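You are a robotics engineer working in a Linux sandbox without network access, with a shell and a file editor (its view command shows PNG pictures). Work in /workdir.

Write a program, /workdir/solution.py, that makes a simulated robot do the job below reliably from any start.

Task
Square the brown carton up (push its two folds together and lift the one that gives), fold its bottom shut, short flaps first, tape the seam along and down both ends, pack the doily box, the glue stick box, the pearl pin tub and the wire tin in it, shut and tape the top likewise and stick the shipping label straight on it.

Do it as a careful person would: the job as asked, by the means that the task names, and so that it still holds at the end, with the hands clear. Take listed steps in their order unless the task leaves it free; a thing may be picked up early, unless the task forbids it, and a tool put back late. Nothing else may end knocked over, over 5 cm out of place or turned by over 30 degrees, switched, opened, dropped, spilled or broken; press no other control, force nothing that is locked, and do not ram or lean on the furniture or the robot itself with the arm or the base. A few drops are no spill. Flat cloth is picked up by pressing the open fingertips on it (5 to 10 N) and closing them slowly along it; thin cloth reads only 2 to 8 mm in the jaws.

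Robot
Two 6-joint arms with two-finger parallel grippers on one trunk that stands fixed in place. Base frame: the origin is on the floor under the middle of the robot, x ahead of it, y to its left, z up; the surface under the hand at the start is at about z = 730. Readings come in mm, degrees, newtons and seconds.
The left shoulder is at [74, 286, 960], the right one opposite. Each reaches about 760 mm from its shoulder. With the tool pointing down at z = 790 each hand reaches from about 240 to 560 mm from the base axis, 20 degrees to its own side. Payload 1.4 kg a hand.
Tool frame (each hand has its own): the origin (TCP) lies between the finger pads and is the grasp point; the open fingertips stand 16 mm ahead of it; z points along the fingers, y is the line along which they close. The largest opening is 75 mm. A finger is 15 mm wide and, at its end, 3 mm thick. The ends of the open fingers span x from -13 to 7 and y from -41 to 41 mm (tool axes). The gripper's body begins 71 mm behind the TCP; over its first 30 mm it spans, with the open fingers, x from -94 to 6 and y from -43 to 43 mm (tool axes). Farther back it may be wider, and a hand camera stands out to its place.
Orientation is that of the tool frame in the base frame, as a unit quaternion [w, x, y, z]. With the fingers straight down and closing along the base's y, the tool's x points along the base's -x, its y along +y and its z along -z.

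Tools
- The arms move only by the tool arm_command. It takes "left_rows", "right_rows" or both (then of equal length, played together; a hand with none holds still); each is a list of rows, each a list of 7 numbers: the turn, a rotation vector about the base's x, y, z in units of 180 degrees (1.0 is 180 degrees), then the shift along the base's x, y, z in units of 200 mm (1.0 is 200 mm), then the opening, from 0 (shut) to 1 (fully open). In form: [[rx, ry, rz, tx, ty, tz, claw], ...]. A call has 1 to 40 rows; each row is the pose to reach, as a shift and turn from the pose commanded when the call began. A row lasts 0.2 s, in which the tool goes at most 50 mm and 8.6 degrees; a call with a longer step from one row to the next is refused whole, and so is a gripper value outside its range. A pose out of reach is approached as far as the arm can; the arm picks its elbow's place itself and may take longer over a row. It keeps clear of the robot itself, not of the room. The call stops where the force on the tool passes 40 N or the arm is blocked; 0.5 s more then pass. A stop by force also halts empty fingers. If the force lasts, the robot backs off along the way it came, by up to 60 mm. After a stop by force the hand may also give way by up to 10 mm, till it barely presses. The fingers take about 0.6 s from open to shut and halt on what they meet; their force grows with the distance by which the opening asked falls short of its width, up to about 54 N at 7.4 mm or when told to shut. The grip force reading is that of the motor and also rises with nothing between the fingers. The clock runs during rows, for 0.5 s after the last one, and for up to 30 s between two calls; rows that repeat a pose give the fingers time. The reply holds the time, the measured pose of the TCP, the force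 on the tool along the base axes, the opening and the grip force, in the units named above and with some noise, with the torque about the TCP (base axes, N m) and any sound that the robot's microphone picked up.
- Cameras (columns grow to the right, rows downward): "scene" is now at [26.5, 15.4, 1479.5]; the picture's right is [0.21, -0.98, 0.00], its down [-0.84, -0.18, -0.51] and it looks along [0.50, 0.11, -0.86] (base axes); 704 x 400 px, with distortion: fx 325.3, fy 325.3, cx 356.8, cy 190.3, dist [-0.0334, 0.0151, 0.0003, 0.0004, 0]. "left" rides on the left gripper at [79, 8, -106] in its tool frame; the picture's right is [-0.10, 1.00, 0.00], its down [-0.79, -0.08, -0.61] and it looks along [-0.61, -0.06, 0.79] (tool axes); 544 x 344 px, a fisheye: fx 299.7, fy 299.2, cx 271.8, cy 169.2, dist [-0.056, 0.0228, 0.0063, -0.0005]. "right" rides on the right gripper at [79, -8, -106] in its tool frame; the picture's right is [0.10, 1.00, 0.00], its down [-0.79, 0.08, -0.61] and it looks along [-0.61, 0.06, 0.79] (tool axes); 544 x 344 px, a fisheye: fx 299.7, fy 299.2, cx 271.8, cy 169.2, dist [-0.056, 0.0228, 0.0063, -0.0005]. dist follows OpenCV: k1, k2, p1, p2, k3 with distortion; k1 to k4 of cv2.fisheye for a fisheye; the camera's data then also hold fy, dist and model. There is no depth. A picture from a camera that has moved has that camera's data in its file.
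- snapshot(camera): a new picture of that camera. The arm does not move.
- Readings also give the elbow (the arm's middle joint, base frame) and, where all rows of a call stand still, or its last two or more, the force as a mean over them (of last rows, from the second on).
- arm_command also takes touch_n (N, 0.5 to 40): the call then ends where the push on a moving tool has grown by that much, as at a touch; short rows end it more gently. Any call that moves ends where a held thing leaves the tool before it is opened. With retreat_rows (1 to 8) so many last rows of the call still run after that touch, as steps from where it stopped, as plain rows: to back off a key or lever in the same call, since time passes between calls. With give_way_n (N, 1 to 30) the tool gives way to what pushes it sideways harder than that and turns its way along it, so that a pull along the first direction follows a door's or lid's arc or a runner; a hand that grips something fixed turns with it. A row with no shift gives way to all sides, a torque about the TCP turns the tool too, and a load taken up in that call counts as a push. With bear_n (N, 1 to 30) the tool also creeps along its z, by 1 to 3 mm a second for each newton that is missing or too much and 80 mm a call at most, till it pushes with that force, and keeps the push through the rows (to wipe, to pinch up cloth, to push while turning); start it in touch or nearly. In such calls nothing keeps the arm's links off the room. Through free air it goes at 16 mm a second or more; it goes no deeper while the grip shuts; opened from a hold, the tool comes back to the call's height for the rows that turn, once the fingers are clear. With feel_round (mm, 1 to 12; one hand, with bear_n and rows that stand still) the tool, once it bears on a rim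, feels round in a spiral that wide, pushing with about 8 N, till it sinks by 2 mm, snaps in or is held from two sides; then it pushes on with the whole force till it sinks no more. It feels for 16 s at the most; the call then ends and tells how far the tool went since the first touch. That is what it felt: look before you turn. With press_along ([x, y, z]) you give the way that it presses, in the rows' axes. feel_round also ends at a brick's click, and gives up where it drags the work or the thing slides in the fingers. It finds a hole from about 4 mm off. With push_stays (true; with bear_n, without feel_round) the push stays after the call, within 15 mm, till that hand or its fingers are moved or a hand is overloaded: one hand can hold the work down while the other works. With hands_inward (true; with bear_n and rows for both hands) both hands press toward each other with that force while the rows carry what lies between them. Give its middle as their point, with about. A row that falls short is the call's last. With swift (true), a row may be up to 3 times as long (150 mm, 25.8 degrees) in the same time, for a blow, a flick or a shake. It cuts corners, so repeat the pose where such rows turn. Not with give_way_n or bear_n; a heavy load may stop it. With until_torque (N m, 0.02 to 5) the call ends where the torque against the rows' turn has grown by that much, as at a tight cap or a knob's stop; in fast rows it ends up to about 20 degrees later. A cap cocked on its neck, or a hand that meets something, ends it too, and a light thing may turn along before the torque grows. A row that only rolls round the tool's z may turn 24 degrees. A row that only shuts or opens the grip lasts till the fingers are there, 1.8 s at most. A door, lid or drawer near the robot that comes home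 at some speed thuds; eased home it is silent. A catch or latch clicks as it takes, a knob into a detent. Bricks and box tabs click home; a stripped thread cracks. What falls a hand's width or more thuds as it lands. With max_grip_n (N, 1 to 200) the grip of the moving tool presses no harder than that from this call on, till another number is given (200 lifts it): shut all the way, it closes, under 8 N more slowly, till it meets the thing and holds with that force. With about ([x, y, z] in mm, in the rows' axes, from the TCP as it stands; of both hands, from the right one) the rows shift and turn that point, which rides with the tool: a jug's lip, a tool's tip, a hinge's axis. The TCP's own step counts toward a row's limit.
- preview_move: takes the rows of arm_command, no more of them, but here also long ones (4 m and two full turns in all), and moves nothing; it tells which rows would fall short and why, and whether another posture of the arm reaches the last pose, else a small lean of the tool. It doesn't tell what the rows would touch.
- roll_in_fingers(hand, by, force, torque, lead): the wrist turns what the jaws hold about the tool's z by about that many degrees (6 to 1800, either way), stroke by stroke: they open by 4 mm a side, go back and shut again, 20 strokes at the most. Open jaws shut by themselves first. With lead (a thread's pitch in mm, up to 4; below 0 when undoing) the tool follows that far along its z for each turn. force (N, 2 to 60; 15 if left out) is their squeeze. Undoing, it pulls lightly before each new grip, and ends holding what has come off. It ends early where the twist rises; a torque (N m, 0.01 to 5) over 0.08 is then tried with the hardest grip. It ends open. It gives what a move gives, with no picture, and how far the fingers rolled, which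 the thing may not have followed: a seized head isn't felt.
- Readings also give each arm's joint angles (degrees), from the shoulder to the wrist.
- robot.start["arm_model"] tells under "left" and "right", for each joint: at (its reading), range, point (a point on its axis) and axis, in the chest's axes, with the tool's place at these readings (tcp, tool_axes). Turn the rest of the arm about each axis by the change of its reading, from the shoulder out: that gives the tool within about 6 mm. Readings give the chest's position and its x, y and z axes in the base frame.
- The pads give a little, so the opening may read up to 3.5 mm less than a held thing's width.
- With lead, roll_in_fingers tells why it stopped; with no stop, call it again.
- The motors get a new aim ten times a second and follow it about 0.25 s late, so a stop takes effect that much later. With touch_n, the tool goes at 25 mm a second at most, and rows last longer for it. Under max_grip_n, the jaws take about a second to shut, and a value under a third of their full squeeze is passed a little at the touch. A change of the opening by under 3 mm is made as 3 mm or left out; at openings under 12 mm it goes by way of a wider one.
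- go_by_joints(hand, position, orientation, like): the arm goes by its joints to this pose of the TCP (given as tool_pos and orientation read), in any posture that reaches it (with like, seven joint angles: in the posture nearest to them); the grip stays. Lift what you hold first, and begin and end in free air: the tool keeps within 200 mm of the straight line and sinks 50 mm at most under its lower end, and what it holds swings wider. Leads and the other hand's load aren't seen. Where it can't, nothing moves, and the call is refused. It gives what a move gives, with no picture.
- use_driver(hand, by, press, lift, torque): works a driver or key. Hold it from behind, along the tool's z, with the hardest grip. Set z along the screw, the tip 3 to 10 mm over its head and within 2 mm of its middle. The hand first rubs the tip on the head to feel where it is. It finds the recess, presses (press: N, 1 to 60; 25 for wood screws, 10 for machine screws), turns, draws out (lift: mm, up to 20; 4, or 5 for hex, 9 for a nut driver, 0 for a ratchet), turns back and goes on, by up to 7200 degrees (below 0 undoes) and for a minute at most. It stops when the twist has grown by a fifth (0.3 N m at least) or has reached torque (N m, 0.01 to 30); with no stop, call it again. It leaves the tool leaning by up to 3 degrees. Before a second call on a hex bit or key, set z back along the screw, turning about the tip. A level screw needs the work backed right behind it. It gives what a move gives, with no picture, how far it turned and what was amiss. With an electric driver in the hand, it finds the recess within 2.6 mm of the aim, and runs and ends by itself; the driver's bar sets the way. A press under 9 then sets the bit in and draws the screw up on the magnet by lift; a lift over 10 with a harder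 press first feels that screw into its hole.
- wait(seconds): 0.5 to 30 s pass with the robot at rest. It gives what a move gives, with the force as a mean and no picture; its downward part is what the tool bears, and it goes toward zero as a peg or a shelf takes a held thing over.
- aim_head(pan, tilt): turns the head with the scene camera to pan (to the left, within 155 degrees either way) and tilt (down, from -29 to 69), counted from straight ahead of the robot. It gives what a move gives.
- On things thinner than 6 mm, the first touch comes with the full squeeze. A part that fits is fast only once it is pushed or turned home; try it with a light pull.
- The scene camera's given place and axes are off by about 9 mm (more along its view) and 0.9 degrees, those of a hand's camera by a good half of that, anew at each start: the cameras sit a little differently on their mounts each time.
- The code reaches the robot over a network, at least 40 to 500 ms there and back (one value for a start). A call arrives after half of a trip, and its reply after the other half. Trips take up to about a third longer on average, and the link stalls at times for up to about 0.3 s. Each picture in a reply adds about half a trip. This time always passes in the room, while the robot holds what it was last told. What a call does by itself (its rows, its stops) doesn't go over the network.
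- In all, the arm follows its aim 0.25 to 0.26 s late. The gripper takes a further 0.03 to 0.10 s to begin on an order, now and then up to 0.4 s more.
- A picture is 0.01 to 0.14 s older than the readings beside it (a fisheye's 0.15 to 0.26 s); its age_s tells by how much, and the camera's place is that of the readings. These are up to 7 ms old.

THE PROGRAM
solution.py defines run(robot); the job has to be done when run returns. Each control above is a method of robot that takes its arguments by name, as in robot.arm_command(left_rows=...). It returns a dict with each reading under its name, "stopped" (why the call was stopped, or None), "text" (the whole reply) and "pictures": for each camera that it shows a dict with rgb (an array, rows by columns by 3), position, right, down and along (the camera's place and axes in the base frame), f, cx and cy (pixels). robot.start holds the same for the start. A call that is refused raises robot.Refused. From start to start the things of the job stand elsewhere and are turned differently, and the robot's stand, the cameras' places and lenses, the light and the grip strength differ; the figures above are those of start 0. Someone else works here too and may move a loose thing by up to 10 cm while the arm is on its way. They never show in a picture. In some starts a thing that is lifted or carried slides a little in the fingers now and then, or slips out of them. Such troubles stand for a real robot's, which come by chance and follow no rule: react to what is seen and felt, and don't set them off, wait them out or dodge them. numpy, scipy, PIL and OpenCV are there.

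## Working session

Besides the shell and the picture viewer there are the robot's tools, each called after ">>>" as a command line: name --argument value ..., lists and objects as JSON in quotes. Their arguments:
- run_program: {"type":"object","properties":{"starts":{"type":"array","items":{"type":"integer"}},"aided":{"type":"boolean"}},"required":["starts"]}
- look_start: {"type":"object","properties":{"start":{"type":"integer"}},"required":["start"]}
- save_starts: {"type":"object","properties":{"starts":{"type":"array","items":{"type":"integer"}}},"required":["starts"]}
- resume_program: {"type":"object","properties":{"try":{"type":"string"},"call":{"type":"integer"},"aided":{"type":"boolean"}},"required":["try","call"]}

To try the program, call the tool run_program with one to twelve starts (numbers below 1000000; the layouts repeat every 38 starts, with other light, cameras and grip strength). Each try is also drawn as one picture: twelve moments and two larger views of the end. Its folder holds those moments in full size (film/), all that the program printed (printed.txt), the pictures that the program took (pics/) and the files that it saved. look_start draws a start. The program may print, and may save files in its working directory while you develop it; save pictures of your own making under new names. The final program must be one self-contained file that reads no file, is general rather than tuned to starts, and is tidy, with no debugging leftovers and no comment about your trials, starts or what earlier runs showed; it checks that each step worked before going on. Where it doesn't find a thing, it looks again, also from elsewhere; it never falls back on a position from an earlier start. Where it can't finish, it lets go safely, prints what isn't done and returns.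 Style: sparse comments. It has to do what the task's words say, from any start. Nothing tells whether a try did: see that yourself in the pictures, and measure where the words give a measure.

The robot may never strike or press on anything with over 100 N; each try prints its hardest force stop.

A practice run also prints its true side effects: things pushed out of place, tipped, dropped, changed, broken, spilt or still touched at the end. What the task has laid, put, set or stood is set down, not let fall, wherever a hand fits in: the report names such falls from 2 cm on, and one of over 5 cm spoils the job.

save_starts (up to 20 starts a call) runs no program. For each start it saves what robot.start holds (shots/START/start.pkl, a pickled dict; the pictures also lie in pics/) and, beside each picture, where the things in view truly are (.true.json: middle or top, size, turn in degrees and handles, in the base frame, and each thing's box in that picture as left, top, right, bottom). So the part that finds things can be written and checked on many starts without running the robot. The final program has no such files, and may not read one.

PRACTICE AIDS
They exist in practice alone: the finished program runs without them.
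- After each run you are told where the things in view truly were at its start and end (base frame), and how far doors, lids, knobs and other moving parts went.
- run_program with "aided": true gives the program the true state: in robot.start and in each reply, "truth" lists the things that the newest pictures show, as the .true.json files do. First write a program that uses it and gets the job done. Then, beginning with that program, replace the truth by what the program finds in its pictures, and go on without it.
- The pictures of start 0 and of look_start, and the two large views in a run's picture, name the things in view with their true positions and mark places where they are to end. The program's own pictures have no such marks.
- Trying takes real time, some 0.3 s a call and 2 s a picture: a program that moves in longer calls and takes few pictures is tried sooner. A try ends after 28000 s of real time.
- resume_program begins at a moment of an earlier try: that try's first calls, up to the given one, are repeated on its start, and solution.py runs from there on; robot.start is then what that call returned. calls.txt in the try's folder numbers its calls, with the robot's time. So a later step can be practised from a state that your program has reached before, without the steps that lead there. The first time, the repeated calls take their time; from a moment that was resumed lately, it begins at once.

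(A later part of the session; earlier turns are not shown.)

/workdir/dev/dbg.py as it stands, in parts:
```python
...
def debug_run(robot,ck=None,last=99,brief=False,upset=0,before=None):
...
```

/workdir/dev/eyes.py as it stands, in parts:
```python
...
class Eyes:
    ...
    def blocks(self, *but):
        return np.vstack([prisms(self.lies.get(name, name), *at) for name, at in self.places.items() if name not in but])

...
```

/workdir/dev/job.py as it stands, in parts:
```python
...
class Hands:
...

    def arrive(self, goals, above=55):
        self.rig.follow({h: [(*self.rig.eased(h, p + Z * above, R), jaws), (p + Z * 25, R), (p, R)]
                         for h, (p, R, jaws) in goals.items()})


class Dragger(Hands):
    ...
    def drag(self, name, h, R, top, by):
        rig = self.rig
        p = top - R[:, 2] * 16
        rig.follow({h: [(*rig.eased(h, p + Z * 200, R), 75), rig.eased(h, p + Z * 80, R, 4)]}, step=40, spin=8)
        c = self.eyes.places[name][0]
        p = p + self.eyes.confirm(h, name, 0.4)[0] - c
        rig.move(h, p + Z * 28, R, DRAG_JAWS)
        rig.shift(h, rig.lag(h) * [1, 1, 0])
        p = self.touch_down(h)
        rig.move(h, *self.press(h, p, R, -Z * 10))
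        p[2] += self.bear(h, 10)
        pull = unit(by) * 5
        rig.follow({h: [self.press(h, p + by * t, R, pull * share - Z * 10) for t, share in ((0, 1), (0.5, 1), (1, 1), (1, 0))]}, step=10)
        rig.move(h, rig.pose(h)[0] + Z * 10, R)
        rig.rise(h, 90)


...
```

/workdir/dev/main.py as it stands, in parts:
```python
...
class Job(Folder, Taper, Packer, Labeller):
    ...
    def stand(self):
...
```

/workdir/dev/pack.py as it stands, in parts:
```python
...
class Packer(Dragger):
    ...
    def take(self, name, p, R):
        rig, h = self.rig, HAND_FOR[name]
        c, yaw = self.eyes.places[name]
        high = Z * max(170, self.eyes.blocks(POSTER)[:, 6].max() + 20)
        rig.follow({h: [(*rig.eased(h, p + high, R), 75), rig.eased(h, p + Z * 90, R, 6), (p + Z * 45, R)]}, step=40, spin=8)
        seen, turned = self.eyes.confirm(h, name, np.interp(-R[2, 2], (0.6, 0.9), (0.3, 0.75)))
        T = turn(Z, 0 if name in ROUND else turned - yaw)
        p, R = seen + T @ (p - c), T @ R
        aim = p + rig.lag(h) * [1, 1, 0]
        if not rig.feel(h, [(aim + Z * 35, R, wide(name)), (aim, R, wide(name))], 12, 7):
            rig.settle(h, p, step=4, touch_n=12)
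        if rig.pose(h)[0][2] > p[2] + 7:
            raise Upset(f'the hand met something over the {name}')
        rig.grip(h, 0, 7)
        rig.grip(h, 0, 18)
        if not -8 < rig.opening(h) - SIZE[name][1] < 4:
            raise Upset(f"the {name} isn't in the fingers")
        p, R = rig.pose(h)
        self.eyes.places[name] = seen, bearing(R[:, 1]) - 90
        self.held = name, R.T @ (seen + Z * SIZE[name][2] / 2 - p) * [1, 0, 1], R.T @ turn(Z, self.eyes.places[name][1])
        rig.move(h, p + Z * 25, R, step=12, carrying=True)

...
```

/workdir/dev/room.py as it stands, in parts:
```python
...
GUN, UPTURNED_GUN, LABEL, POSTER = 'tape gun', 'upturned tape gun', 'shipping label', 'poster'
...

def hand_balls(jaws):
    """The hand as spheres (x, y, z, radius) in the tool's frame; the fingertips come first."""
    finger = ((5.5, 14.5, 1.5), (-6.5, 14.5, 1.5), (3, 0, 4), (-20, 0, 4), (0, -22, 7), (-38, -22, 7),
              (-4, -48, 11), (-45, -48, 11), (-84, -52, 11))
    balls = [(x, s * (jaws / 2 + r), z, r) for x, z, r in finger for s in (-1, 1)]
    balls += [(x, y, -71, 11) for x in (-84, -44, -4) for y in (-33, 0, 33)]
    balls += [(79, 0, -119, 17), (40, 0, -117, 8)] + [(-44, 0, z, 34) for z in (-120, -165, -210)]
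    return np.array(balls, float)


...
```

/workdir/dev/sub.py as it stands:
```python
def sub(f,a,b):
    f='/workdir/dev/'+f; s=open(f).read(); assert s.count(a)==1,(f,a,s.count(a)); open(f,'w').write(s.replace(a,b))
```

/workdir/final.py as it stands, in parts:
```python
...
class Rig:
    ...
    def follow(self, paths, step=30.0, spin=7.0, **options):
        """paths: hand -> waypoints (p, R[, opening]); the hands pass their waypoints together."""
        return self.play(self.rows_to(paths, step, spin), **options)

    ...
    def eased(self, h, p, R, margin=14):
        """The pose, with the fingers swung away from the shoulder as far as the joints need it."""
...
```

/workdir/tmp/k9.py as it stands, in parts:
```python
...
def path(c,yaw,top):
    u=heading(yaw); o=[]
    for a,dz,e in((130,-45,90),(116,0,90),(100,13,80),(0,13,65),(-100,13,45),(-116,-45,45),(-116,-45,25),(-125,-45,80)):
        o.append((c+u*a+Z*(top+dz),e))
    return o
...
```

>>> resume_program --try "128_start4019" --call 202 --aided true

```text
start 4019: the program ran to its end; ended at 1290 s after 504 calls; force stops 0; side effects: none; picture: runs/130_start4019/film.png
truly, at the start (base frame, mm): brown carton middle [281.0, 27.0, 732.0], turned -70.0 degrees; doily box middle [400.0, 227.0, 746.0], turned 68.0 degrees; brown carton inside top [244.0, 14.0, 803.0], turned -70.0 degrees; glue stick box middle [227.0, 381.0, 741.0], turned 26.0 degrees; pearl pin tub middle [546.0, -166.0, 747.0], turned -32.0 degrees; wire tin middle [660.0, -282.0, 743.0], turned -63.0 degrees; shipping label middle [500.0, 349.0, 805.0], turned -70.0 degrees; brown carton left top flap middle [344.0, 82.0, 738.0], turned to 0.0 degrees (shut 90.0, open 0.0); brown carton front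 top flap middle [358.0, 55.0, 732.0], turned to 0.0 degrees (shut 90.0, open 0.0); brown carton left wall middle [271.0, 55.0, 738.0], turned to 2.0 degrees (shut 90.0, open 0.0); teal tape gun middle [406.0, -374.0, 759.0], turned 28.0 degrees; label feeder middle [524.0, 358.0, 767.0], turned -70.0 degrees; brown carton left bottom flap middle [198.0, 29.0, 738.0], turned to 0.0 degrees (shut 90.0, open 0.0); brown carton front bottom flap middle [205.0, -1.0, 732.0], turned to 0.0 degrees (shut 90.0, open 0.0); brown carton back top flap middle [405.0, -77.0, 741.0], turned to 0.0 degrees (shut 90.0, open 0.0); brown carton right bottom flap middle [266.0, -159.0, 734.0], turned to -0.0 degrees (shut 90.0, open 0.0)
truly, at the end (base frame, mm): brown carton middle [407.0, 52.0, 777.0], turned -45.0 degrees; doily box middle [302.0, 288.0, 746.0], turned -153.0 degrees; brown carton inside top [357.0, 1.0, 738.0], turned -45.0 degrees; glue stick box middle [147.0, 353.0, 741.0], turned 26.0 degrees; pearl pin tub middle [317.0, -288.0, 747.0], turned 46.0 degrees; wire tin middle [397.0, -242.0, 743.0], turned 12.0 degrees; shipping label middle [500.0, 349.0, 805.0], turned -70.0 degrees; teal tape gun middle [434.0, -380.0, 759.0], turned 64.0 degrees; ribbon bow middle [284.0, 630.0, 762.0], turned 101.0 degrees; label feeder middle [524.0, 358.0, 767.0], turned -70.0 degrees; brown carton left top flap middle [287.0, 70.0, 855.0], turned to 0.0 degrees (shut 90.0, open 0.0); doily ruffle middle [245.0, 710.0, 769.0], turned -63.0 degrees; pick board middle [171.0, 652.0, 743.0], turned -79.0 degrees; brown carton front top flap middle [407.0, 52.0, 859.0], turned to 0.4 degrees (shut 90.0, open 0.0); brown carton left wall middle [287.0, 70.0, 777.0], turned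 to 87.3 degrees (shut 90.0, open 0.0); brown carton back top flap middle [311.0, -54.0, 859.0], turned to 0.1 degrees (shut 90.0, open 0.0)
truly, parts that move: brown carton left top flap turns from 90 (shut) to 0 (open) degrees: 0 at the start, 0 to 0 on the way, 0 at the end; brown carton front top flap turns from 90 (shut) to 0 (open) degrees: 0 at the start, -1.3 to 2.4 on the way, 0.4 at the end; brown carton left wall turns from 90 (shut) to 0 (open) degrees: 2 at the start, 2 to 87.3 on the way, 87.3 at the end; brown carton left bottom flap turns from 90 (shut) to 0 (open) degrees: 0 at the start, 0 to 90 on the way, 89.8 at the end; brown carton front bottom flap turns from 90 (shut) to 0 (open) degrees: 0 at the start, 0 to 90.4 on the way, 90.2 at the end; brown carton back top flap turns from 90 (shut) to 0 (open) degrees: 0 at the start, -0.7 to 0.7 on the way, 0.1 at the end; brown carton right bottom flap turns from 90 (shut) to 0 (open) degrees: -0 at the start, -0 to 90.1 on the way, 89.8 at the end; brown carton back bottom flap turns from 90 (shut) to 0 (open) degrees: 50.5 at the start, 50.5 to 90.3 on the way, 90.1 at the end
 8 (row 8: the arm would meet the robot's body; short by 30.0 mm and 6.0 degrees)"}
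!! #449 Upset row 8 (row 8: the arm would meet the robot's body; short by 30.0 mm and 6.0 degrees) drag:109<draw_out:152
  #491 drag:109<draw_out:152  L [185.2 378.3 874.9] F[-0.3 -0.1 -0.6] o72.6   {'left hand out of reach, approached as far as the arm can': "row 8 (row 8: the arm would meet the robot's body; short by 31.0 mm and 6.0 degrees)"}
!! #491 Upset row 8 (row 8: the arm would meet the robot's body; short by 31.0 mm and 6.0 degrees) drag:109<draw_out:152
  #533 drag:109<draw_out:152  L [185.4 376.4 874.7] F[-0.6 -0.4 -0.2] o72.6   {'left hand out of reach, approached as far as the arm can': "row 8 (row 8: the arm would meet the robot's body; short by 32.0 mm and 6.0 degrees)"}
!! #533 Upset row 8 (row 8: the arm would meet the robot's body; short by 32.0 mm and 6.0 degrees) drag:109<draw_out:152
  #575 drag:109<draw_out:152  L [183.3 376.5 874.7] F[-0.3 -0.4 -0.3] o72.6   {'left hand out of reach, approached as far as the arm can': "row 8 (row 8: the arm would meet the robot's body; short by 29.0 mm and 6.0 degrees)"}
!! #575 Upset row 8 (row 8: the arm would meet the robot's body; short by 29.0 mm and 6.0 degrees) drag:109<draw_out:152
  #617 drag:109<draw_out:152  L [185.1 378.4 874.3] F[-0.9 -0.3  0.3] o72.6   {'left hand out of reach, approached as far as the arm can': "row 8 (row 8: the arm would meet the robot's body; short by 28.0 mm and 6.0 degrees)"}
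!! #617 Upset row 8 (row 8: the arm would meet the robot's body; short by 28.0 mm and 6.0 degrees) drag:109<draw_out:152
  #659 drag:109<draw_out:152  L [183.5 377.1 875.2] F[-2.2 -0.5 -0.8] o72.6   {'left hand out of reach, approached as far as the arm can': "row 8 (row 8: the arm would meet the robot's body; short by 30.0 mm and 6.0 degrees)"}
!! #659 Upset row 8 (row 8: the arm would meet the robot's body; short by 30.0 mm and 6.0 degrees) drag:109<draw_out:152
  #701 drag:109<draw_out:152  L [183.2 376.5 875.6] F[-1.5 -1.1 -1.1] o72.6   {'left hand out of reach, approached as far as the arm can': "row 8 (row 8: the arm would meet the robot's body; short by 30.0 mm and 6.0 degrees)"}
!! #701 Upset row 8 (row 8: the arm would meet the robot's body; short by 30.0 mm and 6.0 degrees) drag:109<draw_out:152
!! #706 Stuck row 8 (row 8: the arm would meet the robot's body; short by 30.0 mm and 6.0 degrees) attempt:19
STUCK in 7 packing the glue stick box c[407, 52, 777] y-45 t90 bbf=90 fbf=90 lbf=90 lw=87 rbf=90
```

```bash
cd /workdir/dev; python3 - <<'E'
from sub import sub
sub('room.py','''def hand_balls(jaws):''','''def above(p, height):
    """A place on the way down to p, clear of the robot's own stand."""
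    return np.maximum(p + Z * height, (245, -999, 0))


def hand_balls(jaws):''')
sub('job.py','''[(*rig.eased(h, p + Z * 200, R), 75), rig.eased(h, p + Z * 80, R, 4)]''','''[(*rig.eased(h, above(p, 200), R), 75), rig.eased(h, above(p, 80), R, 4)]''')
sub('job.py','''    def arrive(self, goals, above=55):
        self.rig.follow({h: [(*self.rig.eased(h, p + Z * above, R), jaws)''','''    def arrive(self, goals, height=55):
        self.rig.follow({h: [(*self.rig.eased(h, p + Z * height, R), jaws)''')
sub('pack.py','''        high = Z * max(170, self.eyes.blocks(POSTER)[:, 6].max() + 20)
        rig.follow({h: [(*rig.eased(h, p + high, R), 75), rig.eased(h, p + Z * 90, R, 6), (p + Z * 45, R)]}, step=40, spin=8)
''','''        high = max(170, self.eyes.blocks(POSTER)[:, 6].max() + 20)
        rig.follow({h: [(*rig.eased(h, above(p, high), R), 75), rig.eased(h, above(p, 90), R, 6), (p + Z * 45, R)]}, step=40, spin=8)
''')
E
grep -n "above" job.py tape.py pack.py main.py | cut -c1-140; grep "^== 7" ../runs/130_start4019/log.txt | cut -c1-60; cd ..; cat > solution.py <<'E'
import sys; sys.path.insert(0,'/workdir/dev')
from dbg import *
def run(robot): debug_run(robot,'128_4019/7',last=7,brief=True)
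E
```

```text
job.py:109:        rig.follow({h: [(*rig.eased(h, above(p, 200), R), 75), rig.eased(h, above(p, 80), R, 4)]}, step=40, spin=8)
pack.py:55:        rig.follow({h: [(*rig.eased(h, above(p, high), R), 75), rig.eased(h, above(p, 90), R, 6), (p + Z * 45, R)]}, step=40, spi
pack.py:202:        """The left hand's pose, jaws above each other, on the near end of a label that points this way."""
main.py:88:        """Moves the items out of the zone; with gather, also those that couldn't be taken from straight above."""
== 7 packing the glue stick box call 413 t809 | c[407, 52, 7
```

>>> resume_program --try "128_start4019" --call 395 --aided true

```text
start 4019: the program ran to its end; ended at 1020 s after 149 calls; force stops 0; side effects: none; picture: runs/131_start4019/film.png
truly, at the start (base frame, mm): brown carton middle [281.0, 27.0, 732.0], turned -70.0 degrees; doily box middle [400.0, 227.0, 746.0], turned 68.0 degrees; brown carton inside top [244.0, 14.0, 803.0], turned -70.0 degrees; glue stick box middle [227.0, 381.0, 741.0], turned 26.0 degrees; pearl pin tub middle [546.0, -166.0, 747.0], turned -32.0 degrees; wire tin middle [660.0, -282.0, 743.0], turned -63.0 degrees; shipping label middle [500.0, 349.0, 805.0], turned -70.0 degrees; brown carton left top flap middle [344.0, 82.0, 738.0], turned to 0.0 degrees (shut 90.0, open 0.0); brown carton front top flap middle [358.0, 55.0, 732.0], turned to 0.0 degrees (shut 90.0, open 0.0); brown carton left wall middle [271.0, 55.0, 738.0], turned to 2.0 degrees (shut 90.0, open 0.0); teal tape gun middle [406.0, -374.0, 759.0], turned 28.0 degrees; label feeder middle [524.0, 358.0, 767.0], turned -70.0 degrees; brown carton left bottom flap middle [198.0, 29.0, 738.0], turned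 to 0.0 degrees (shut 90.0, open 0.0); brown carton front bottom flap middle [205.0, -1.0, 732.0], turned to 0.0 degrees (shut 90.0, open 0.0); brown carton back top flap middle [405.0, -77.0, 741.0], turned to 0.0 degrees (shut 90.0, open 0.0); brown carton right bottom flap middle [266.0, -159.0, 734.0], turned to -0.0 degrees (shut 90.0, open 0.0)
truly, at the end (base frame, mm): brown carton middle [410.0, 51.0, 777.0], turned -45.0 degrees; doily box middle [302.0, 288.0, 746.0], turned -153.0 degrees; brown carton inside top [359.0, 0.0, 738.0], turned -45.0 degrees; glue stick box middle [379.0, 42.0, 748.0], turned -45.0 degrees; pearl pin tub middle [317.0, -288.0, 747.0], turned 46.0 degrees; wire tin middle [395.0, -244.0, 743.0], turned 6.0 degrees; shipping label middle [500.0, 349.0, 805.0], turned -70.0 degrees; teal tape gun middle [434.0, -381.0, 759.0], turned 64.0 degrees; doily ruffle middle [179.0, 610.0, 769.0], turned 31.0 degrees; ribbon bow middle [284.0, 630.0, 762.0], turned 101.0 degrees; label feeder middle [524.0, 358.0, 767.0], turned -70.0 degrees; doily ruffle middle [245.0, 710.0, 769.0], turned -63.0 degrees; pick board middle [171.0, 652.0, 743.0], turned -79.0 degrees; brown carton left top flap middle [289.0, 69.0, 855.0], turned to 0.0 degrees (shut 90.0, open 0.0); brown carton front top flap middle [410.0, 51.0, 859.0], turned to 0.3 degrees (shut 90.0, open 0.0); brown carton left wall middle [289.0, 69.0, 777.0], turned to 87.3 degrees (shut 90.0, open 0.0)
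truly, parts that move: brown carton left top flap turns from 90 (shut) to 0 (open) degrees: 0 at the start, 0 to 0 on the way, 0 at the end; brown carton front top flap turns from 90 (shut) to 0 (open) degrees: 0 at the start, -1.4 to 1.9 on the way, 0.3 at the end; brown carton left wall turns from 90 (shut) to 0 (open) degrees: 2 at the start, 2 to 87.3 on the way, 87.3 at the end; brown carton left bottom flap turns from 90 (shut) to 0 (open) degrees: 0 at the start, 0 to 90 on the way, 89.8 at the end; brown carton front bottom flap turns from 90 (shut) to 0 (open) degrees: 0 at the start, 0 to 90.3 on the way, 90.1 at the end; brown carton back top flap turns from 90 (shut) to 0 (open) degrees: 0 at the start, -1 to 0.9 on the way, 0.1 at the end; brown carton right bottom flap turns from 90 (shut) to 0 (open) degrees: -0 at the start, -0 to 90.1 on the way, 89.8 at the end; brown carton back bottom flap turns from 90 (shut) to 0 (open) degrees: 50.5 at the start, 50.5 to 90.3 on the way, 90 at the end
  #434 drag:112<draw_out:152  L [183.6 378.5 796.2] F[ 1.5 -0.9  1.4] o23.8   {'left hand out of reach, approached as far as the arm can': "row 3 (row 3: the arm would meet the robot's body; short by 3.0 mm and 0.0 degrees)"}
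  #519 stow:175<pack:235  L [312.  411.1 785. ] F[-1.   0.  -0.1] o21.4  stopped in row 1 (left hand): the held thing left the tool; the commanded pose is now the measured one 
!! #519 Upset stopped in row 1 (left hand): the held thing left the tool; the commanded pose is now the measured one stow:175<pack:235
  #537 stow:179<pack:235 {'touch_n': 8} L [382.1  11.2 765.8] F[-1.9  2.5  2.9] o39.3   {'the left forearm leant on something, up to 7 N': ''}
  #538 stow:183<pack:235 {'max_grip_n': 200} L [384.5   9.1 764.6] F[-2.   1.3  0.6] o48.2   {'the left forearm leant on something, up to 7 N': ''}
  #539 stow:185<pack:235  L [361.9 -10.5 948.6] F[ 3.4 -3.8  1.2] o48.2   {'the left forearm leant on something, up to 6 N': ''}
```

```bash
cd /workdir; cp full.py solution.py; cat solution.py; wc -l dev/*.py; ls
```

```text
import sys; sys.path.insert(0,'/workdir/dev')
from dbg import *
def run(robot): debug_run(robot,brief=True)
   477 dev/core.py
    11 dev/crops.py
   259 dev/dbg.py
   209 dev/eyes.py
    12 dev/glare.py
    16 dev/hm.py
   355 dev/job.py
    30 dev/lights.py
   299 dev/main.py
     9 dev/mask.py
    23 dev/montage.py
    24 dev/overlay.py
   262 dev/pack.py
    81 dev/room.py
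    13 dev/see.py
   224 dev/shapes.py
     2 dev/sub.py
    15 dev/t_kin.py
     6 dev/t_views.py
   219 dev/tape.py
    31 dev/truecam.py
   138 dev/vision.py
    18 dev/walls.py
  2733 total
build.py
dev
dev_bak_100
dev_bak_106
dev_bak_125
dev_bak_126
fallback_125.py
final.py
full.py
old
pics
runs
shots
solution.py
start0
tmp
```

```bash
cd /workdir/dev; cat core.py room.py
```

```text
import math
import re
from contextlib import suppress
from functools import partial
from itertools import product
import numpy as np
import cv2
from scipy.spatial.transform import Rotation as Rot

TABLE = 730.0
X, Y, Z = np.eye(3)
HANDS = ('left', 'right')
STIFFNESS = np.array([270.0, 310, 270, 15.5, 12.2, 9.3])  # N m per radian
FLEX = np.array([0, 0.12, 0.05, 0.5, 0.75, 1.0])  # degrees per N m that the motors don't read
LEAST_BEND = 12.0  # of the elbow
WORKPLACE = np.array([380.0, -50, TABLE])


TRACE = []  # dev


def trace(*a):  # dev
    TRACE and TRACE[0](*a)  # dev


class Upset(Exception):
    """A step went otherwise than planned and may be tried again."""


class Short(Upset):
    """An arm didn't reach a pose."""


class Stuck(Exception):
    """The job can't go on."""


def vec(*a):
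    return np.array(a, float)


def unit(v):
    return np.asarray(v, float) / np.linalg.norm(v)


def cross(a, b):
    return vec(a[1] * b[2] - a[2] * b[1], a[2] * b[0] - a[0] * b[2], a[0] * b[1] - a[1] * b[0])


def turn(axis, deg):
    return spin(unit(axis) * deg)


def rotvec(R):
    return Rot.from_matrix(R).as_rotvec()


def angle(R):
    return math.degrees(np.linalg.norm(rotvec(R)))


def spin(degrees):
    return cv2.Rodrigues(np.radians(degrees))[0]


def heading(deg):
    return vec(math.cos(math.radians(deg)), math.sin(math.radians(deg)), 0)


def bearing(v):
    return math.degrees(math.atan2(v[1], v[0]))


def wrap(deg, period=360.0):
    return (deg + period / 2) % period - period / 2


def frame(z, y):
    """Tool axes with the fingers along z, closing as nearly as possible along y."""
    z = unit(z)
    y = unit(y - z * np.dot(y, z))
    return np.column_stack([cross(y, z), y, z])


def down(yaw=0.0, pitch=0.0, roll=0.0):
    """Fingers down, swung forward by pitch and to the left by roll, the whole turned by yaw."""
    return turn(Z, yaw) @ turn(Y, -pitch) @ turn(X, roll) @ np.diag([-1.0, 1.0, -1.0])


HOME = {'left': (vec(280, 410, 1000), down(0, 15)), 'right': (vec(270, -440, 1000), down(0, 15))}


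class Kinematics:
    """Closed-form joint angles of one arm, with the lengths taken from the robot's arm model."""

    def __init__(self, model, chest):
        pt = np.array(model['point']) + chest
        ax = np.array(model['axis'])
        tool = np.array(model['tool_axes'])
        self.sign = np.sign(ax[0][2])
        self.base = vec(pt[0][0], pt[0][1], pt[1][2])
        self.lead = np.linalg.norm((pt[1] - self.base)[:2])
        self.upper = np.linalg.norm(pt[3] - pt[1])
        self.fore = np.linalg.norm(pt[4] - pt[3])
        wrist = pt[6] + ax[6] * np.dot(pt[5] - pt[6], ax[6])
        self.link = np.linalg.norm(wrist - pt[4])
        self.wrist = tool @ (wrist - np.array(model['tcp']) - chest)
        used = [0, 1, 3, 4, 5, 6]
        self.range = np.array(model['range'])[used]
        self.zero = np.zeros(6)
        self.zero = np.array(model['at'])[used] - self.solve(np.array(model['tcp']) + chest, tool.T)[0]
        self.stretched = self.zero[2] + LEAST_BEND
        self.range[2, 0] = self.stretched - 5
        self.error = np.zeros(12)  # joint offsets, then shift and turn of the arm's base
        self.load = 0.0, np.zeros(3)  # weight in the hand, and its place in the tool's frame

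    def solve(self, p, R):
        """Joint angles and the places of shoulder, elbow, wrist pitch and wrist yaw; None if out of reach."""
        w = p + R @ self.wrist
        e = unit((w - self.base) * [1, 1, 0])
        n = cross(Z, e)
        z = R[:, 2]
        d = unit(z - n * np.dot(z, n))
        j4 = w - self.link * d
        s = self.base + self.lead * e
        r, h = np.dot(j4 - s, e), j4[2] - s[2]
        span = math.hypot(r, h)
        if not abs(self.upper - self.fore) + 1 < span < self.upper + self.fore:
            return None, None
        up = math.atan2(h, r) + math.acos((self.upper ** 2 + span ** 2 - self.fore ** 2) / (2 * self.upper * span))
        elbow = s + self.upper * (math.cos(up) * e + math.sin(up) * Z)
        fore = math.atan2(j4[2] - elbow[2], np.dot(j4 - elbow, e))
        dip = math.atan2(d[2], np.dot(d, e))
        a5 = cross(d, n)
        q = np.degrees([self.sign * math.atan2(e[1], e[0]), -up, up - fore, fore - dip,
                        -self.sign * math.asin(np.dot(z, n)),
                        -self.sign * math.atan2(np.dot(a5, R[:, 1]), np.dot(a5, R[:, 0]))])
        return wrap(q + self.zero), np.array([s, elbow, j4, w])

    def forward(self, q):
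        """Tool pose at these joint angles, with each joint's axis and a point on it."""
        q = q - self.zero
        e = heading(self.sign * q[0])
        n = cross(Z, e)
        s = self.base + self.lead * e
        elbow = s + self.upper * turn(n, q[1]) @ e
        j4 = elbow + self.fore * turn(n, q[1] + q[2]) @ e
        d = turn(n, q[1] + q[2] + q[3]) @ e
        w = j4 + self.link * d
        a5 = cross(d, n)
        z = turn(a5, -self.sign * q[4]) @ d
        x = turn(z, self.sign * q[5]) @ a5
        R = np.column_stack([x, cross(z, x), z])
        axes = np.array([self.sign * Z, n, n, n, -self.sign * a5, self.sign * z])
        return w - R @ self.wrist, R, axes, np.array([self.base, s, elbow, j4, w, w])

    def levers(self, q, at):
        """Motion of a point on the tool for each joint's turn (mm per radian)."""
        _, _, axes, points = self.forward(q)
        return np.cross(axes, at - points)

    def torque(self, q, weight, at):
        p, R = self.forward(q)[:2]
        return self.levers(q, p + R @ at) @ Z * -weight / 1000

    def droop(self, q):
        return FLEX * (self.torque(q, 8.0, vec(-25, 0, -95)) + self.torque(q, *self.load))

    def true(self, p, R, error=None):
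        """Where the tool is when the motors read this pose."""
        error = self.error if error is None else error
        q = self.solve(p, R)[0]
        if q is not None:
            p, R = self.forward(q + self.droop(q) + error[:6])[:2]
        T = spin(error[9:])
        return WORKPLACE + T @ (p - WORKPLACE) + error[6:9], T @ R

    def read(self, p, R):
        """What the motors have to be told for the tool to come to this pose."""
        T = spin(self.error[9:]).T
        p, R = WORKPLACE + T @ (p - WORKPLACE - self.error[6:9]), T @ R
        q = self.solve(p, R)[0]
        if q is None:
            return p, R
        q = q - self.error[:6]
        return self.forward(q - self.droop(q) - np.degrees(self.torque(q, *self.load) / STIFFNESS))[:2]

    def within(self, p, R):
        """The place, drawn back if it lies a little beyond the stretched arm."""
        out = unit((p - self.base) * [1, 1, 0])
        for back in range(20):
            q = self.solve(*self.read(p - out * back, R))[0]
            if q is not None and q[2] > self.stretched:
                return p - out * back
        return p

    def command(self, p, R):
        """What to tell the motors for a pose; the tool is turned as far as the wrist's stops need it."""
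        p, R = self.read(self.within(p, R), R)
        for _ in range(8):
            q = self.solve(p, R)[0]
            if q is None:
                raise Short('out of reach')
            allowed = np.r_[q[:3], np.clip(q[3:], self.range[3:, 0] + 1.5, self.range[3:, 1] - 1.5)]
            if np.abs(allowed - q).max() < 0.5:
                break
            R = self.forward(allowed)[1]
        return p, R

    def between(self, a, b, t):
        """A pose on the way from a to b; a wide turn takes the way of the joints, which keeps it off their stops."""
        p, R = blend(a, b, t)
        if angle(b[1] @ a[1].T) > 90:
            first, last = self.solve(*a[:2])[0], self.solve(*b[:2])[0]
            if first is not None and last is not None:
                R = self.forward(first + (last - first) * t)[1]
        return p, R

    def pressing(self, p, R, force, at=None):
        """The pose to command so that the soft joints push with this force while the tool is at (p, R)."""
        q = self.solve(p, R)[0]
        if q is None:
            return p, R
        torque = self.levers(q, p if at is None else at) @ force / 1000
        return self.forward(q + np.degrees(torque / STIFFNESS) + FLEX * torque)[:2]

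    def margin(self, p, R):
        """Degrees left to the nearest joint stop (negative: not reachable)."""
        q = self.solve(*self.read(p, R))[0]
        if q is None:
            return -99.0
        return float(np.minimum(q - self.range[:, 0], self.range[:, 1] - q).min())


class Camera:
    """A picture with its lens and its pose (columns of R: right, down, along)."""

    def __init__(self, pic, name=None):
        self.name = name
        self.rgb = np.asarray(pic['rgb'])
        self.p = np.array(pic['position'], float)
        self.R = Rot.from_matrix(np.column_stack([pic['right'], pic['down'], pic['along']])).as_matrix()
        self.given = self.p, self.R
        self.K = np.array([[pic['f'], 0, pic['cx']], [0, pic.get('fy', pic['f']), pic['cy']], [0, 0, 1.0]])
        self.dist = np.array(pic.get('dist', np.zeros(5)), float)
        self.fisheye = pic.get('model') == 'fisheye'

    def project(self, pts):
        pts = np.asarray(pts, float)
        c = (pts.reshape(-1, 3) - self.p) @ self.R
        k = self.dist
        if self.fisheye:
            r = np.hypot(c[:, 0], c[:, 1]) + 1e-9
            t = np.minimum(np.arctan2(r, c[:, 2]), 1.5)
            xy = c[:, :2] * (t * np.polyval([k[3], k[2], k[1], k[0], 1], t * t) / r)[:, None]
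        else:
            x, y = (c[:, :2] / np.maximum(c[:, 2:], 1.0)).T
            s = x * x + y * y
            g = 1 + k[0] * s + k[1] * s * s + k[4] * s ** 3
            xy = np.column_stack([x * g + 2 * k[2] * x * y + k[3] * (s + 2 * x * x),
                                  y * g + k[2] * (s + 2 * y * y) + 2 * k[3] * x * y])
        return (xy * self.K.diagonal()[:2] + self.K[:2, 2]).reshape(pts.shape[:-1] + (2,))

    def rays(self, px):
        px = np.asarray(px, float)
        if self.fisheye:
            xy = (px.reshape(-1, 2) - self.K[:2, 2]) / self.K.diagonal()[:2]
            r = np.linalg.norm(xy, axis=1) + 1e-9
            t = r.copy()
            for _ in range(12):
                t = r / np.polyval([*self.dist[3::-1], 1], t * t)
            d = np.column_stack([xy * (np.sin(t) / r)[:, None], np.cos(t)])
        else:
            xy = cv2.undistortPoints(px.reshape(-1, 1, 2), self.K, self.dist).reshape(-1, 2)
            d = np.column_stack([xy, np.ones(len(xy))])
            d /= np.linalg.norm(d, axis=1)[:, None]
        return (d @ self.R.T).reshape(px.shape[:-1] + (3,))

    def on_plane(self, px, z):
        d = self.rays(px)
        return self.p + d * ((z - self.p[2]) / d[..., 2])[..., None]


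def blend(a, b, t):
    return a[0] + (b[0] - a[0]) * t, Rot.from_rotvec(rotvec(b[1] @ a[1].T) * t).as_matrix() @ a[1]


def nearest(path, p, R):
    """The pose on a path that is closest to the given one."""
    poses = [blend(a, b, t) for a, b in zip(path, path[1:]) for t in np.linspace(0, 1, 21)]
    return min(poses, key=lambda q: np.sum((q[0] - p) ** 2) + angle(q[1] @ R.T) ** 2)


class Rig:
    """Both arms, driven by absolute poses (p, R) with the opening in mm."""

    def __init__(self, robot):
        self.robot = robot
        self.state = robot.start
        chest = np.array(robot.start['chest position'])
        self.kin = {h: Kinematics(robot.start['arm_model'][h], chest) for h in HANDS}
        self.order = {h: self.reading(h) for h in HANDS}
        self.aim = {h: self.pose(h) for h in HANDS}
        self.jaws = {h: 75.0 if self.opening(h) > 70 else self.opening(h) for h in HANDS}
        self.lens_error = {name: np.zeros(6) for name in ('scene', *HANDS)}
        self.heard = ''
        self.mount = {}
        for h in HANDS:
            cam, (p, R) = Camera(robot.start['pictures'][h], h), self.reading(h)
            self.mount[h] = R.T @ (cam.p - p), R.T @ cam.R

    def reading(self, h):
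        w, x, y, z = self.state[h + '_orientation']
        return np.array(self.state[h + '_tool_pos']), Rot.from_quat([x, y, z, w]).as_matrix()

    def pose(self, h):
        return self.kin[h].true(*self.reading(h))

    def opening(self, h):
        return self.state[h + '_opening']

    def force(self, h):
        return np.array(self.state.get(h + '_mean force', self.state[h + '_ft_force']))

    def snap(self, name):
        if name in HANDS:
            self.wait(0.5)
        cam = Camera(self.robot.snapshot(camera=name)['pictures'][name], name)
        cam.p, cam.R = self.viewpoint(cam, self.lens_error[name])
        return cam

    def viewpoint(self, cam, lens_error, arm_error=None):
        """Where a picture was truly taken from."""
        p, R = cam.given
        if cam.name in HANDS:
            at, turned = self.mount[cam.name]
            p, R = self.kin[cam.name].true(p - R @ turned.T @ at, R @ turned.T, arm_error)
            p, R = p + R @ at, R @ turned
        return p + R @ lens_error[:3], R @ spin(lens_error[3:])

    def wait(self, seconds):
        self.state = self.robot.wait(seconds=seconds)

    def play(self, tracks, carrying=False, **options):
        """tracks: hand -> one (p, R, opening) a row. Returns whether it ended at a touch that was asked for."""
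        count = len(next(iter(tracks.values())))
        first = stops = 0
        while first < count:
            rows, orders = {}, {}
            for h, track in tracks.items():
                p0, R0 = last = self.order[h]
                orders[h] = []
                for p, R, jaws in track[first:first + 40]:
                    goal = self.kin[h].command(p, R)
                    size = max(np.linalg.norm(goal[0] - last[0]) / 49.5, angle(goal[1] @ last[1].T) / 8.5)
                    last = blend(last, goal, 1 / size) if size > 1 else goal
                    orders[h].append((*last, jaws))
                rows[h + '_rows'] = [[*map(float, rotvec(R @ R0.T) / math.pi), *map(float, (p - p0) / 200),
                                      float(np.clip(jaws / 75, 0, 1))] for p, R, jaws in orders[h]]
            lead = {h: self.order[h][0] - self.reading(h)[0] for h in tracks}
            self.state = self.robot.arm_command(**rows, **options)
            self.heard += str(self.state.get('heard', ''))
            short = [text for key, text in self.state.items() if 'out of reach' in key]
            why = self.state['stopped'] or ' '.join(short)
            touched = 'as much as was asked' in why
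            row = re.search(r'row (\d+)', why)
            played = min(int(row[1]), 40) if row else 40
            for h, track in tracks.items():
                done = [(*self.aim[h], self.jaws[h])] + track[first:first + played]
                told = [self.order[h]] + orders[h][:played]
                self.aim[h], self.jaws[h], self.order[h] = done[-1][:2], done[-1][2], told[-1][:2]
                if self.state['stopped']:
                    self.aim[h], self.order[h] = nearest(done[-4:], *self.pose(h)), nearest(told[-4:], *self.reading(h))
                    aside = self.reading(h)[0] - self.order[h][0]
                    gave_way = np.clip(aside - np.clip(aside, -7, 7), -10, 10)
                    self.aim[h], self.order[h] = ((p + gave_way, R) for p, R in (self.aim[h], self.order[h]))
                elif short:
                    self.aim[h], self.order[h] = (nearest(way[-2:], p + lead[h], R)
                                                  for way, (p, R) in ((done, self.pose(h)), (told, self.reading(h))))
            for h in HANDS:
                if 'now the measured one' in why and (h in tracks or h + ' hand' in why):
                    self.aim[h], self.order[h] = self.pose(h), self.reading(h)
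            if touched:
                return True
            miss = re.search(r'short by ([\d.]+) mm', why)
            if not why:
                first += 40
            elif stops < 6 and (float(miss[1]) < 10 if miss else 'held thing left' in why and not carrying):
                rest = {h: track[min(first + played, count) - (not miss):] for h, track in tracks.items()}
                if not all(rest.values()):
                    break
                onward = self.rows_to({h: track[:1] for h, track in rest.items()}, 20.0, 6.0)
                tracks = {h: onward[h] + rest[h][1:] for h in rest}
                first, count, stops = 0, len(next(iter(tracks.values()))), stops + 1
            else:
                raise (Short if short else Upset)(why)
        return False

    def rows_to(self, paths, step, spin):
        tracks = {h: [] for h in paths}
        last = {h: (*self.aim[h], self.jaws[h]) for h in paths}
        for points in zip(*paths.values()):
            goal = {h: (np.array(w[0], float), w[1], w[2] if len(w) > 2 else last[h][2]) for h, w in zip(paths, points)}
            n = 1
            for h in paths:
                halfway = self.kin[h].between(last[h], goal[h], 0.5)[1]
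                turned = angle(halfway @ last[h][1].T) + angle(goal[h][1] @ halfway.T)
                n = max(n, math.ceil(max(np.linalg.norm(goal[h][0] - last[h][0]) / step, turned / spin) - 1e-6))
            for h in paths:
                tracks[h] += [(*self.kin[h].between(last[h], goal[h], k / n), last[h][2] + (goal[h][2] - last[h][2]) * k / n)
                              for k in range(1, n + 1)]
            last = goal
        return tracks

    def follow(self, paths, step=30.0, spin=7.0, **options):
        """paths: hand -> waypoints (p, R[, opening]); the hands pass their waypoints together."""
        return self.play(self.rows_to(paths, step, spin), **options)

    def move(self, h, p=None, R=None, jaws=None, **options):
        goal = (self.aim[h][0] if p is None else p, self.aim[h][1] if R is None else R,
                self.jaws[h] if jaws is None else jaws)
        return self.follow({h: [goal]}, **options)

    def feel(self, h, path, force, near, step=5.0):
        """Follows a path till the tool touches. Friction can feign a touch, so one not near the end has to repeat itself."""
        for _ in range(4):
            was = self.pose(h)[0]
            touched = self.follow({h: path}, step=step, touch_n=force)
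            at = self.pose(h)[0]
            if not touched or at[2] - path[-1][0][2] < near or np.linalg.norm(at - was) < 2.5:
                break
            path = path[-1:]
        return touched

    def eased(self, h, p, R, margin=14):
        """The pose, with the fingers swung away from the shoulder as far as the joints need it."""
        kin = self.kin[h]
        out = unit((p - kin.base) * [1, 1, 0])
        for back in range(0, 200, 15):
            at = p - out * back
            best = max((turn(cross(out, Z), deg) @ R for deg in range(0, 46, 5)), key=lambda R: min(kin.margin(at, R), margin))
            if kin.margin(at, best) > 2:
                return at, best
        return p, R

    def rise(self, h, height, aside=(0, 0, 0), **options):
        """Straight up at first, then eased."""
        p, R = self.aim[h]
        return self.follow({h: [(p + Z * min(height, 30), R), self.eased(h, p + Z * height + aside, R)]}, **options)

    def home(self, *hands):
        """Brings the hands out of the way, and pins their commanded poses there, which stops have left uncertain."""
        away = [h for h in hands or HANDS if np.linalg.norm(self.aim[h][0] - HOME[h][0]) > 5]
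        if away:
            self.follow({h: [self.eased(h, p + Z * max(0, 1000 - p[2]), R), HOME[h]] for h in away for p, R in [self.aim[h]]},
                        step=45, spin=8)
        for h in away:
            p, R = self.order[h]
            with suppress(self.robot.Refused):
                self.state = self.robot.go_by_joints(hand=h, position=p.tolist(), like=self.state[h + '_joint angles'],
                                                     orientation=np.roll(Rot.from_matrix(R).as_quat(), 1).tolist())

    def shift(self, h, by, **options):
        return self.move(h, self.aim[h][0] + by, **options)

    def lag(self, h):
        """What to add to a goal so that the joints' friction leaves the tool on it."""
        return np.clip(self.aim[h][0] - self.pose(h)[0], -10, 10) * 0.7

    def settle(self, h, p, **options):
        """Makes up for what the joints' friction has left of the way to p."""
        miss = np.clip(p - self.pose(h)[0], -9, 9)
        if np.abs(miss).max() > 2:
            self.shift(h, miss * 0.9, **options)

    def grip(self, h, jaws, force=200):
        return self.play({h: [(*self.aim[h], jaws)] * 2}, max_grip_n=force)
from core import *

LENGTH, WIDTH, HEIGHT, FLAP, BOARD = 200.0, 140.0, 91.0, 70.5, 3.5
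SHORT_HEIGHT, FLOOR = 84.0, 7.0
TALL, LOW = 161.5, 92.75  # the upper long hinges, with the lower flaps open and shut
DOILIES, GLUE, TUB, TIN = 'doily box', 'glue stick box', 'pearl pin tub', 'wire tin'
GUN, UPTURNED_GUN, LABEL, POSTER = 'tape gun', 'upturned tape gun', 'shipping label', 'poster'
FLAT, CARTON, FOOT = 'flat carton', 'carton', "carton's foot"
SIZE = {DOILIES: (105, 54, 32), GLUE: (108, 40, 22), TUB: (52, 52, 35), TIN: (51, 51, 26)}
ROUND = (TUB, TIN)
FALLEN = {GUN: (UPTURNED_GUN,)}  # the other ways in which a thing may lie

# Upright prisms in each thing's own frame: middle x and y, turn, length, width, corner radius, height.
SHAPE = {name: [(0, 0, 0, l, w, w / 2 * (name in ROUND), h)] for name, (l, w, h) in SIZE.items()}
SHAPE[GUN] = [(-89, -17, 0, 128, 24, 0, 48), (36.5, 10, 0, 105, 105, 52, 58), (110, -33, -30, 96, 40, 10, 56)]
SHAPE[UPTURNED_GUN] = np.array(SHAPE[GUN]) * (1, -1, -1, 1, 1, 1, 1)
SHAPE[LABEL] = [(0, 26, 0, 120, 118, 0, 75), (0, 0, 0, 76, 114, 0, 76)]
SHAPE[FLAT] = [(70, 0, 0, 347, 232, 0, 10)]
SHAPE[FOOT] = [(0, 0, 0, 207, 147, 0, 90)]
SHAPE[CARTON] = [(0, 0, 0, 227, 167, 0, 172)]  # with room for its flaps to lean
SHAPE[POSTER] = [(25 + 40 * k, 0, 0, 50, 420, 0, 70 + 70 * k) for k in range(4)]


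def axes(yaw):
    return heading(yaw), heading(yaw + 90)


def tilted(a, b, deg):
    return a * math.cos(math.radians(deg)) + b * math.sin(math.radians(deg))


def prisms(name, c, yaw):
    out = np.array(SHAPE[name], float)
    out[:, :2] = c[:2] + out[:, :2] @ turn(Z, yaw)[:2, :2].T
    out[:, 2] += yaw
    return out


def gaps(points, blocks):
    """Distance of each point from the nearest prism."""
    x, y = (points[..., None, :2] - blocks[:, :2]).T
    cos, sin = (f(np.radians(blocks[:, 2])) for f in (np.cos, np.sin))
    a = np.abs(x.T * cos + y.T * sin) - blocks[:, 3] / 2 + blocks[:, 5]
    b = np.abs(y.T * cos - x.T * sin) - blocks[:, 4] / 2 + blocks[:, 5]
    aside = np.hypot(np.maximum(a, 0), np.maximum(b, 0)) + np.minimum(np.maximum(a, b), 0) - blocks[:, 5]
    return np.maximum(aside, points[..., 2:] - TABLE - blocks[:, 6]).min(-1)


def footprint(blocks, spacing=20):
    """Points on the table that cover the prisms."""
    out = []
    for x, y, yaw, length, width, radius, _ in blocks:
        a, b = np.meshgrid(*(np.linspace(-s / 2, s / 2, int(s / spacing) + 2) for s in (length, width)))
        u, v = axes(yaw)
        pts = vec(x, y, TABLE) + a.reshape(-1, 1) * u + b.reshape(-1, 1) * v
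        out.append(pts[gaps(pts, np.array([[x, y, yaw, length, width, radius, 1]])) < 4])
    return np.vstack(out)


def above(p, height):
    """A place on the way down to p, clear of the robot's own stand."""
    return np.maximum(p + Z * height, (245, -999, 0))


def hand_balls(jaws):
    """The hand as spheres (x, y, z, radius) in the tool's frame; the fingertips come first."""
    finger = ((5.5, 14.5, 1.5), (-6.5, 14.5, 1.5), (3, 0, 4), (-20, 0, 4), (0, -22, 7), (-38, -22, 7),
              (-4, -48, 11), (-45, -48, 11), (-84, -52, 11))
    balls = [(x, s * (jaws / 2 + r), z, r) for x, z, r in finger for s in (-1, 1)]
    balls += [(x, y, -71, 11) for x in (-84, -44, -4) for y in (-33, 0, 33)]
    balls += [(79, 0, -119, 17), (40, 0, -117, 8)] + [(-44, 0, z, 34) for z in (-120, -165, -210)]
    return np.array(balls, float)


def clearance(p, R, jaws, blocks):
    """Room between the hand and the prisms, the robot's own stand and (but for the fingertips) the table."""
    balls = hand_balls(jaws)
    at = p + balls[:, :3] @ R.T
    room = np.minimum(gaps(at, blocks), np.maximum(at[:, 0] - np.interp(at[:, 2], (765, 805), (156, 172)), at[:, 2] - 872))
    room[8:] = np.minimum(room[8:], at[8:, 2] - TABLE)
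    return float((room - balls[:, 3]).min())
```

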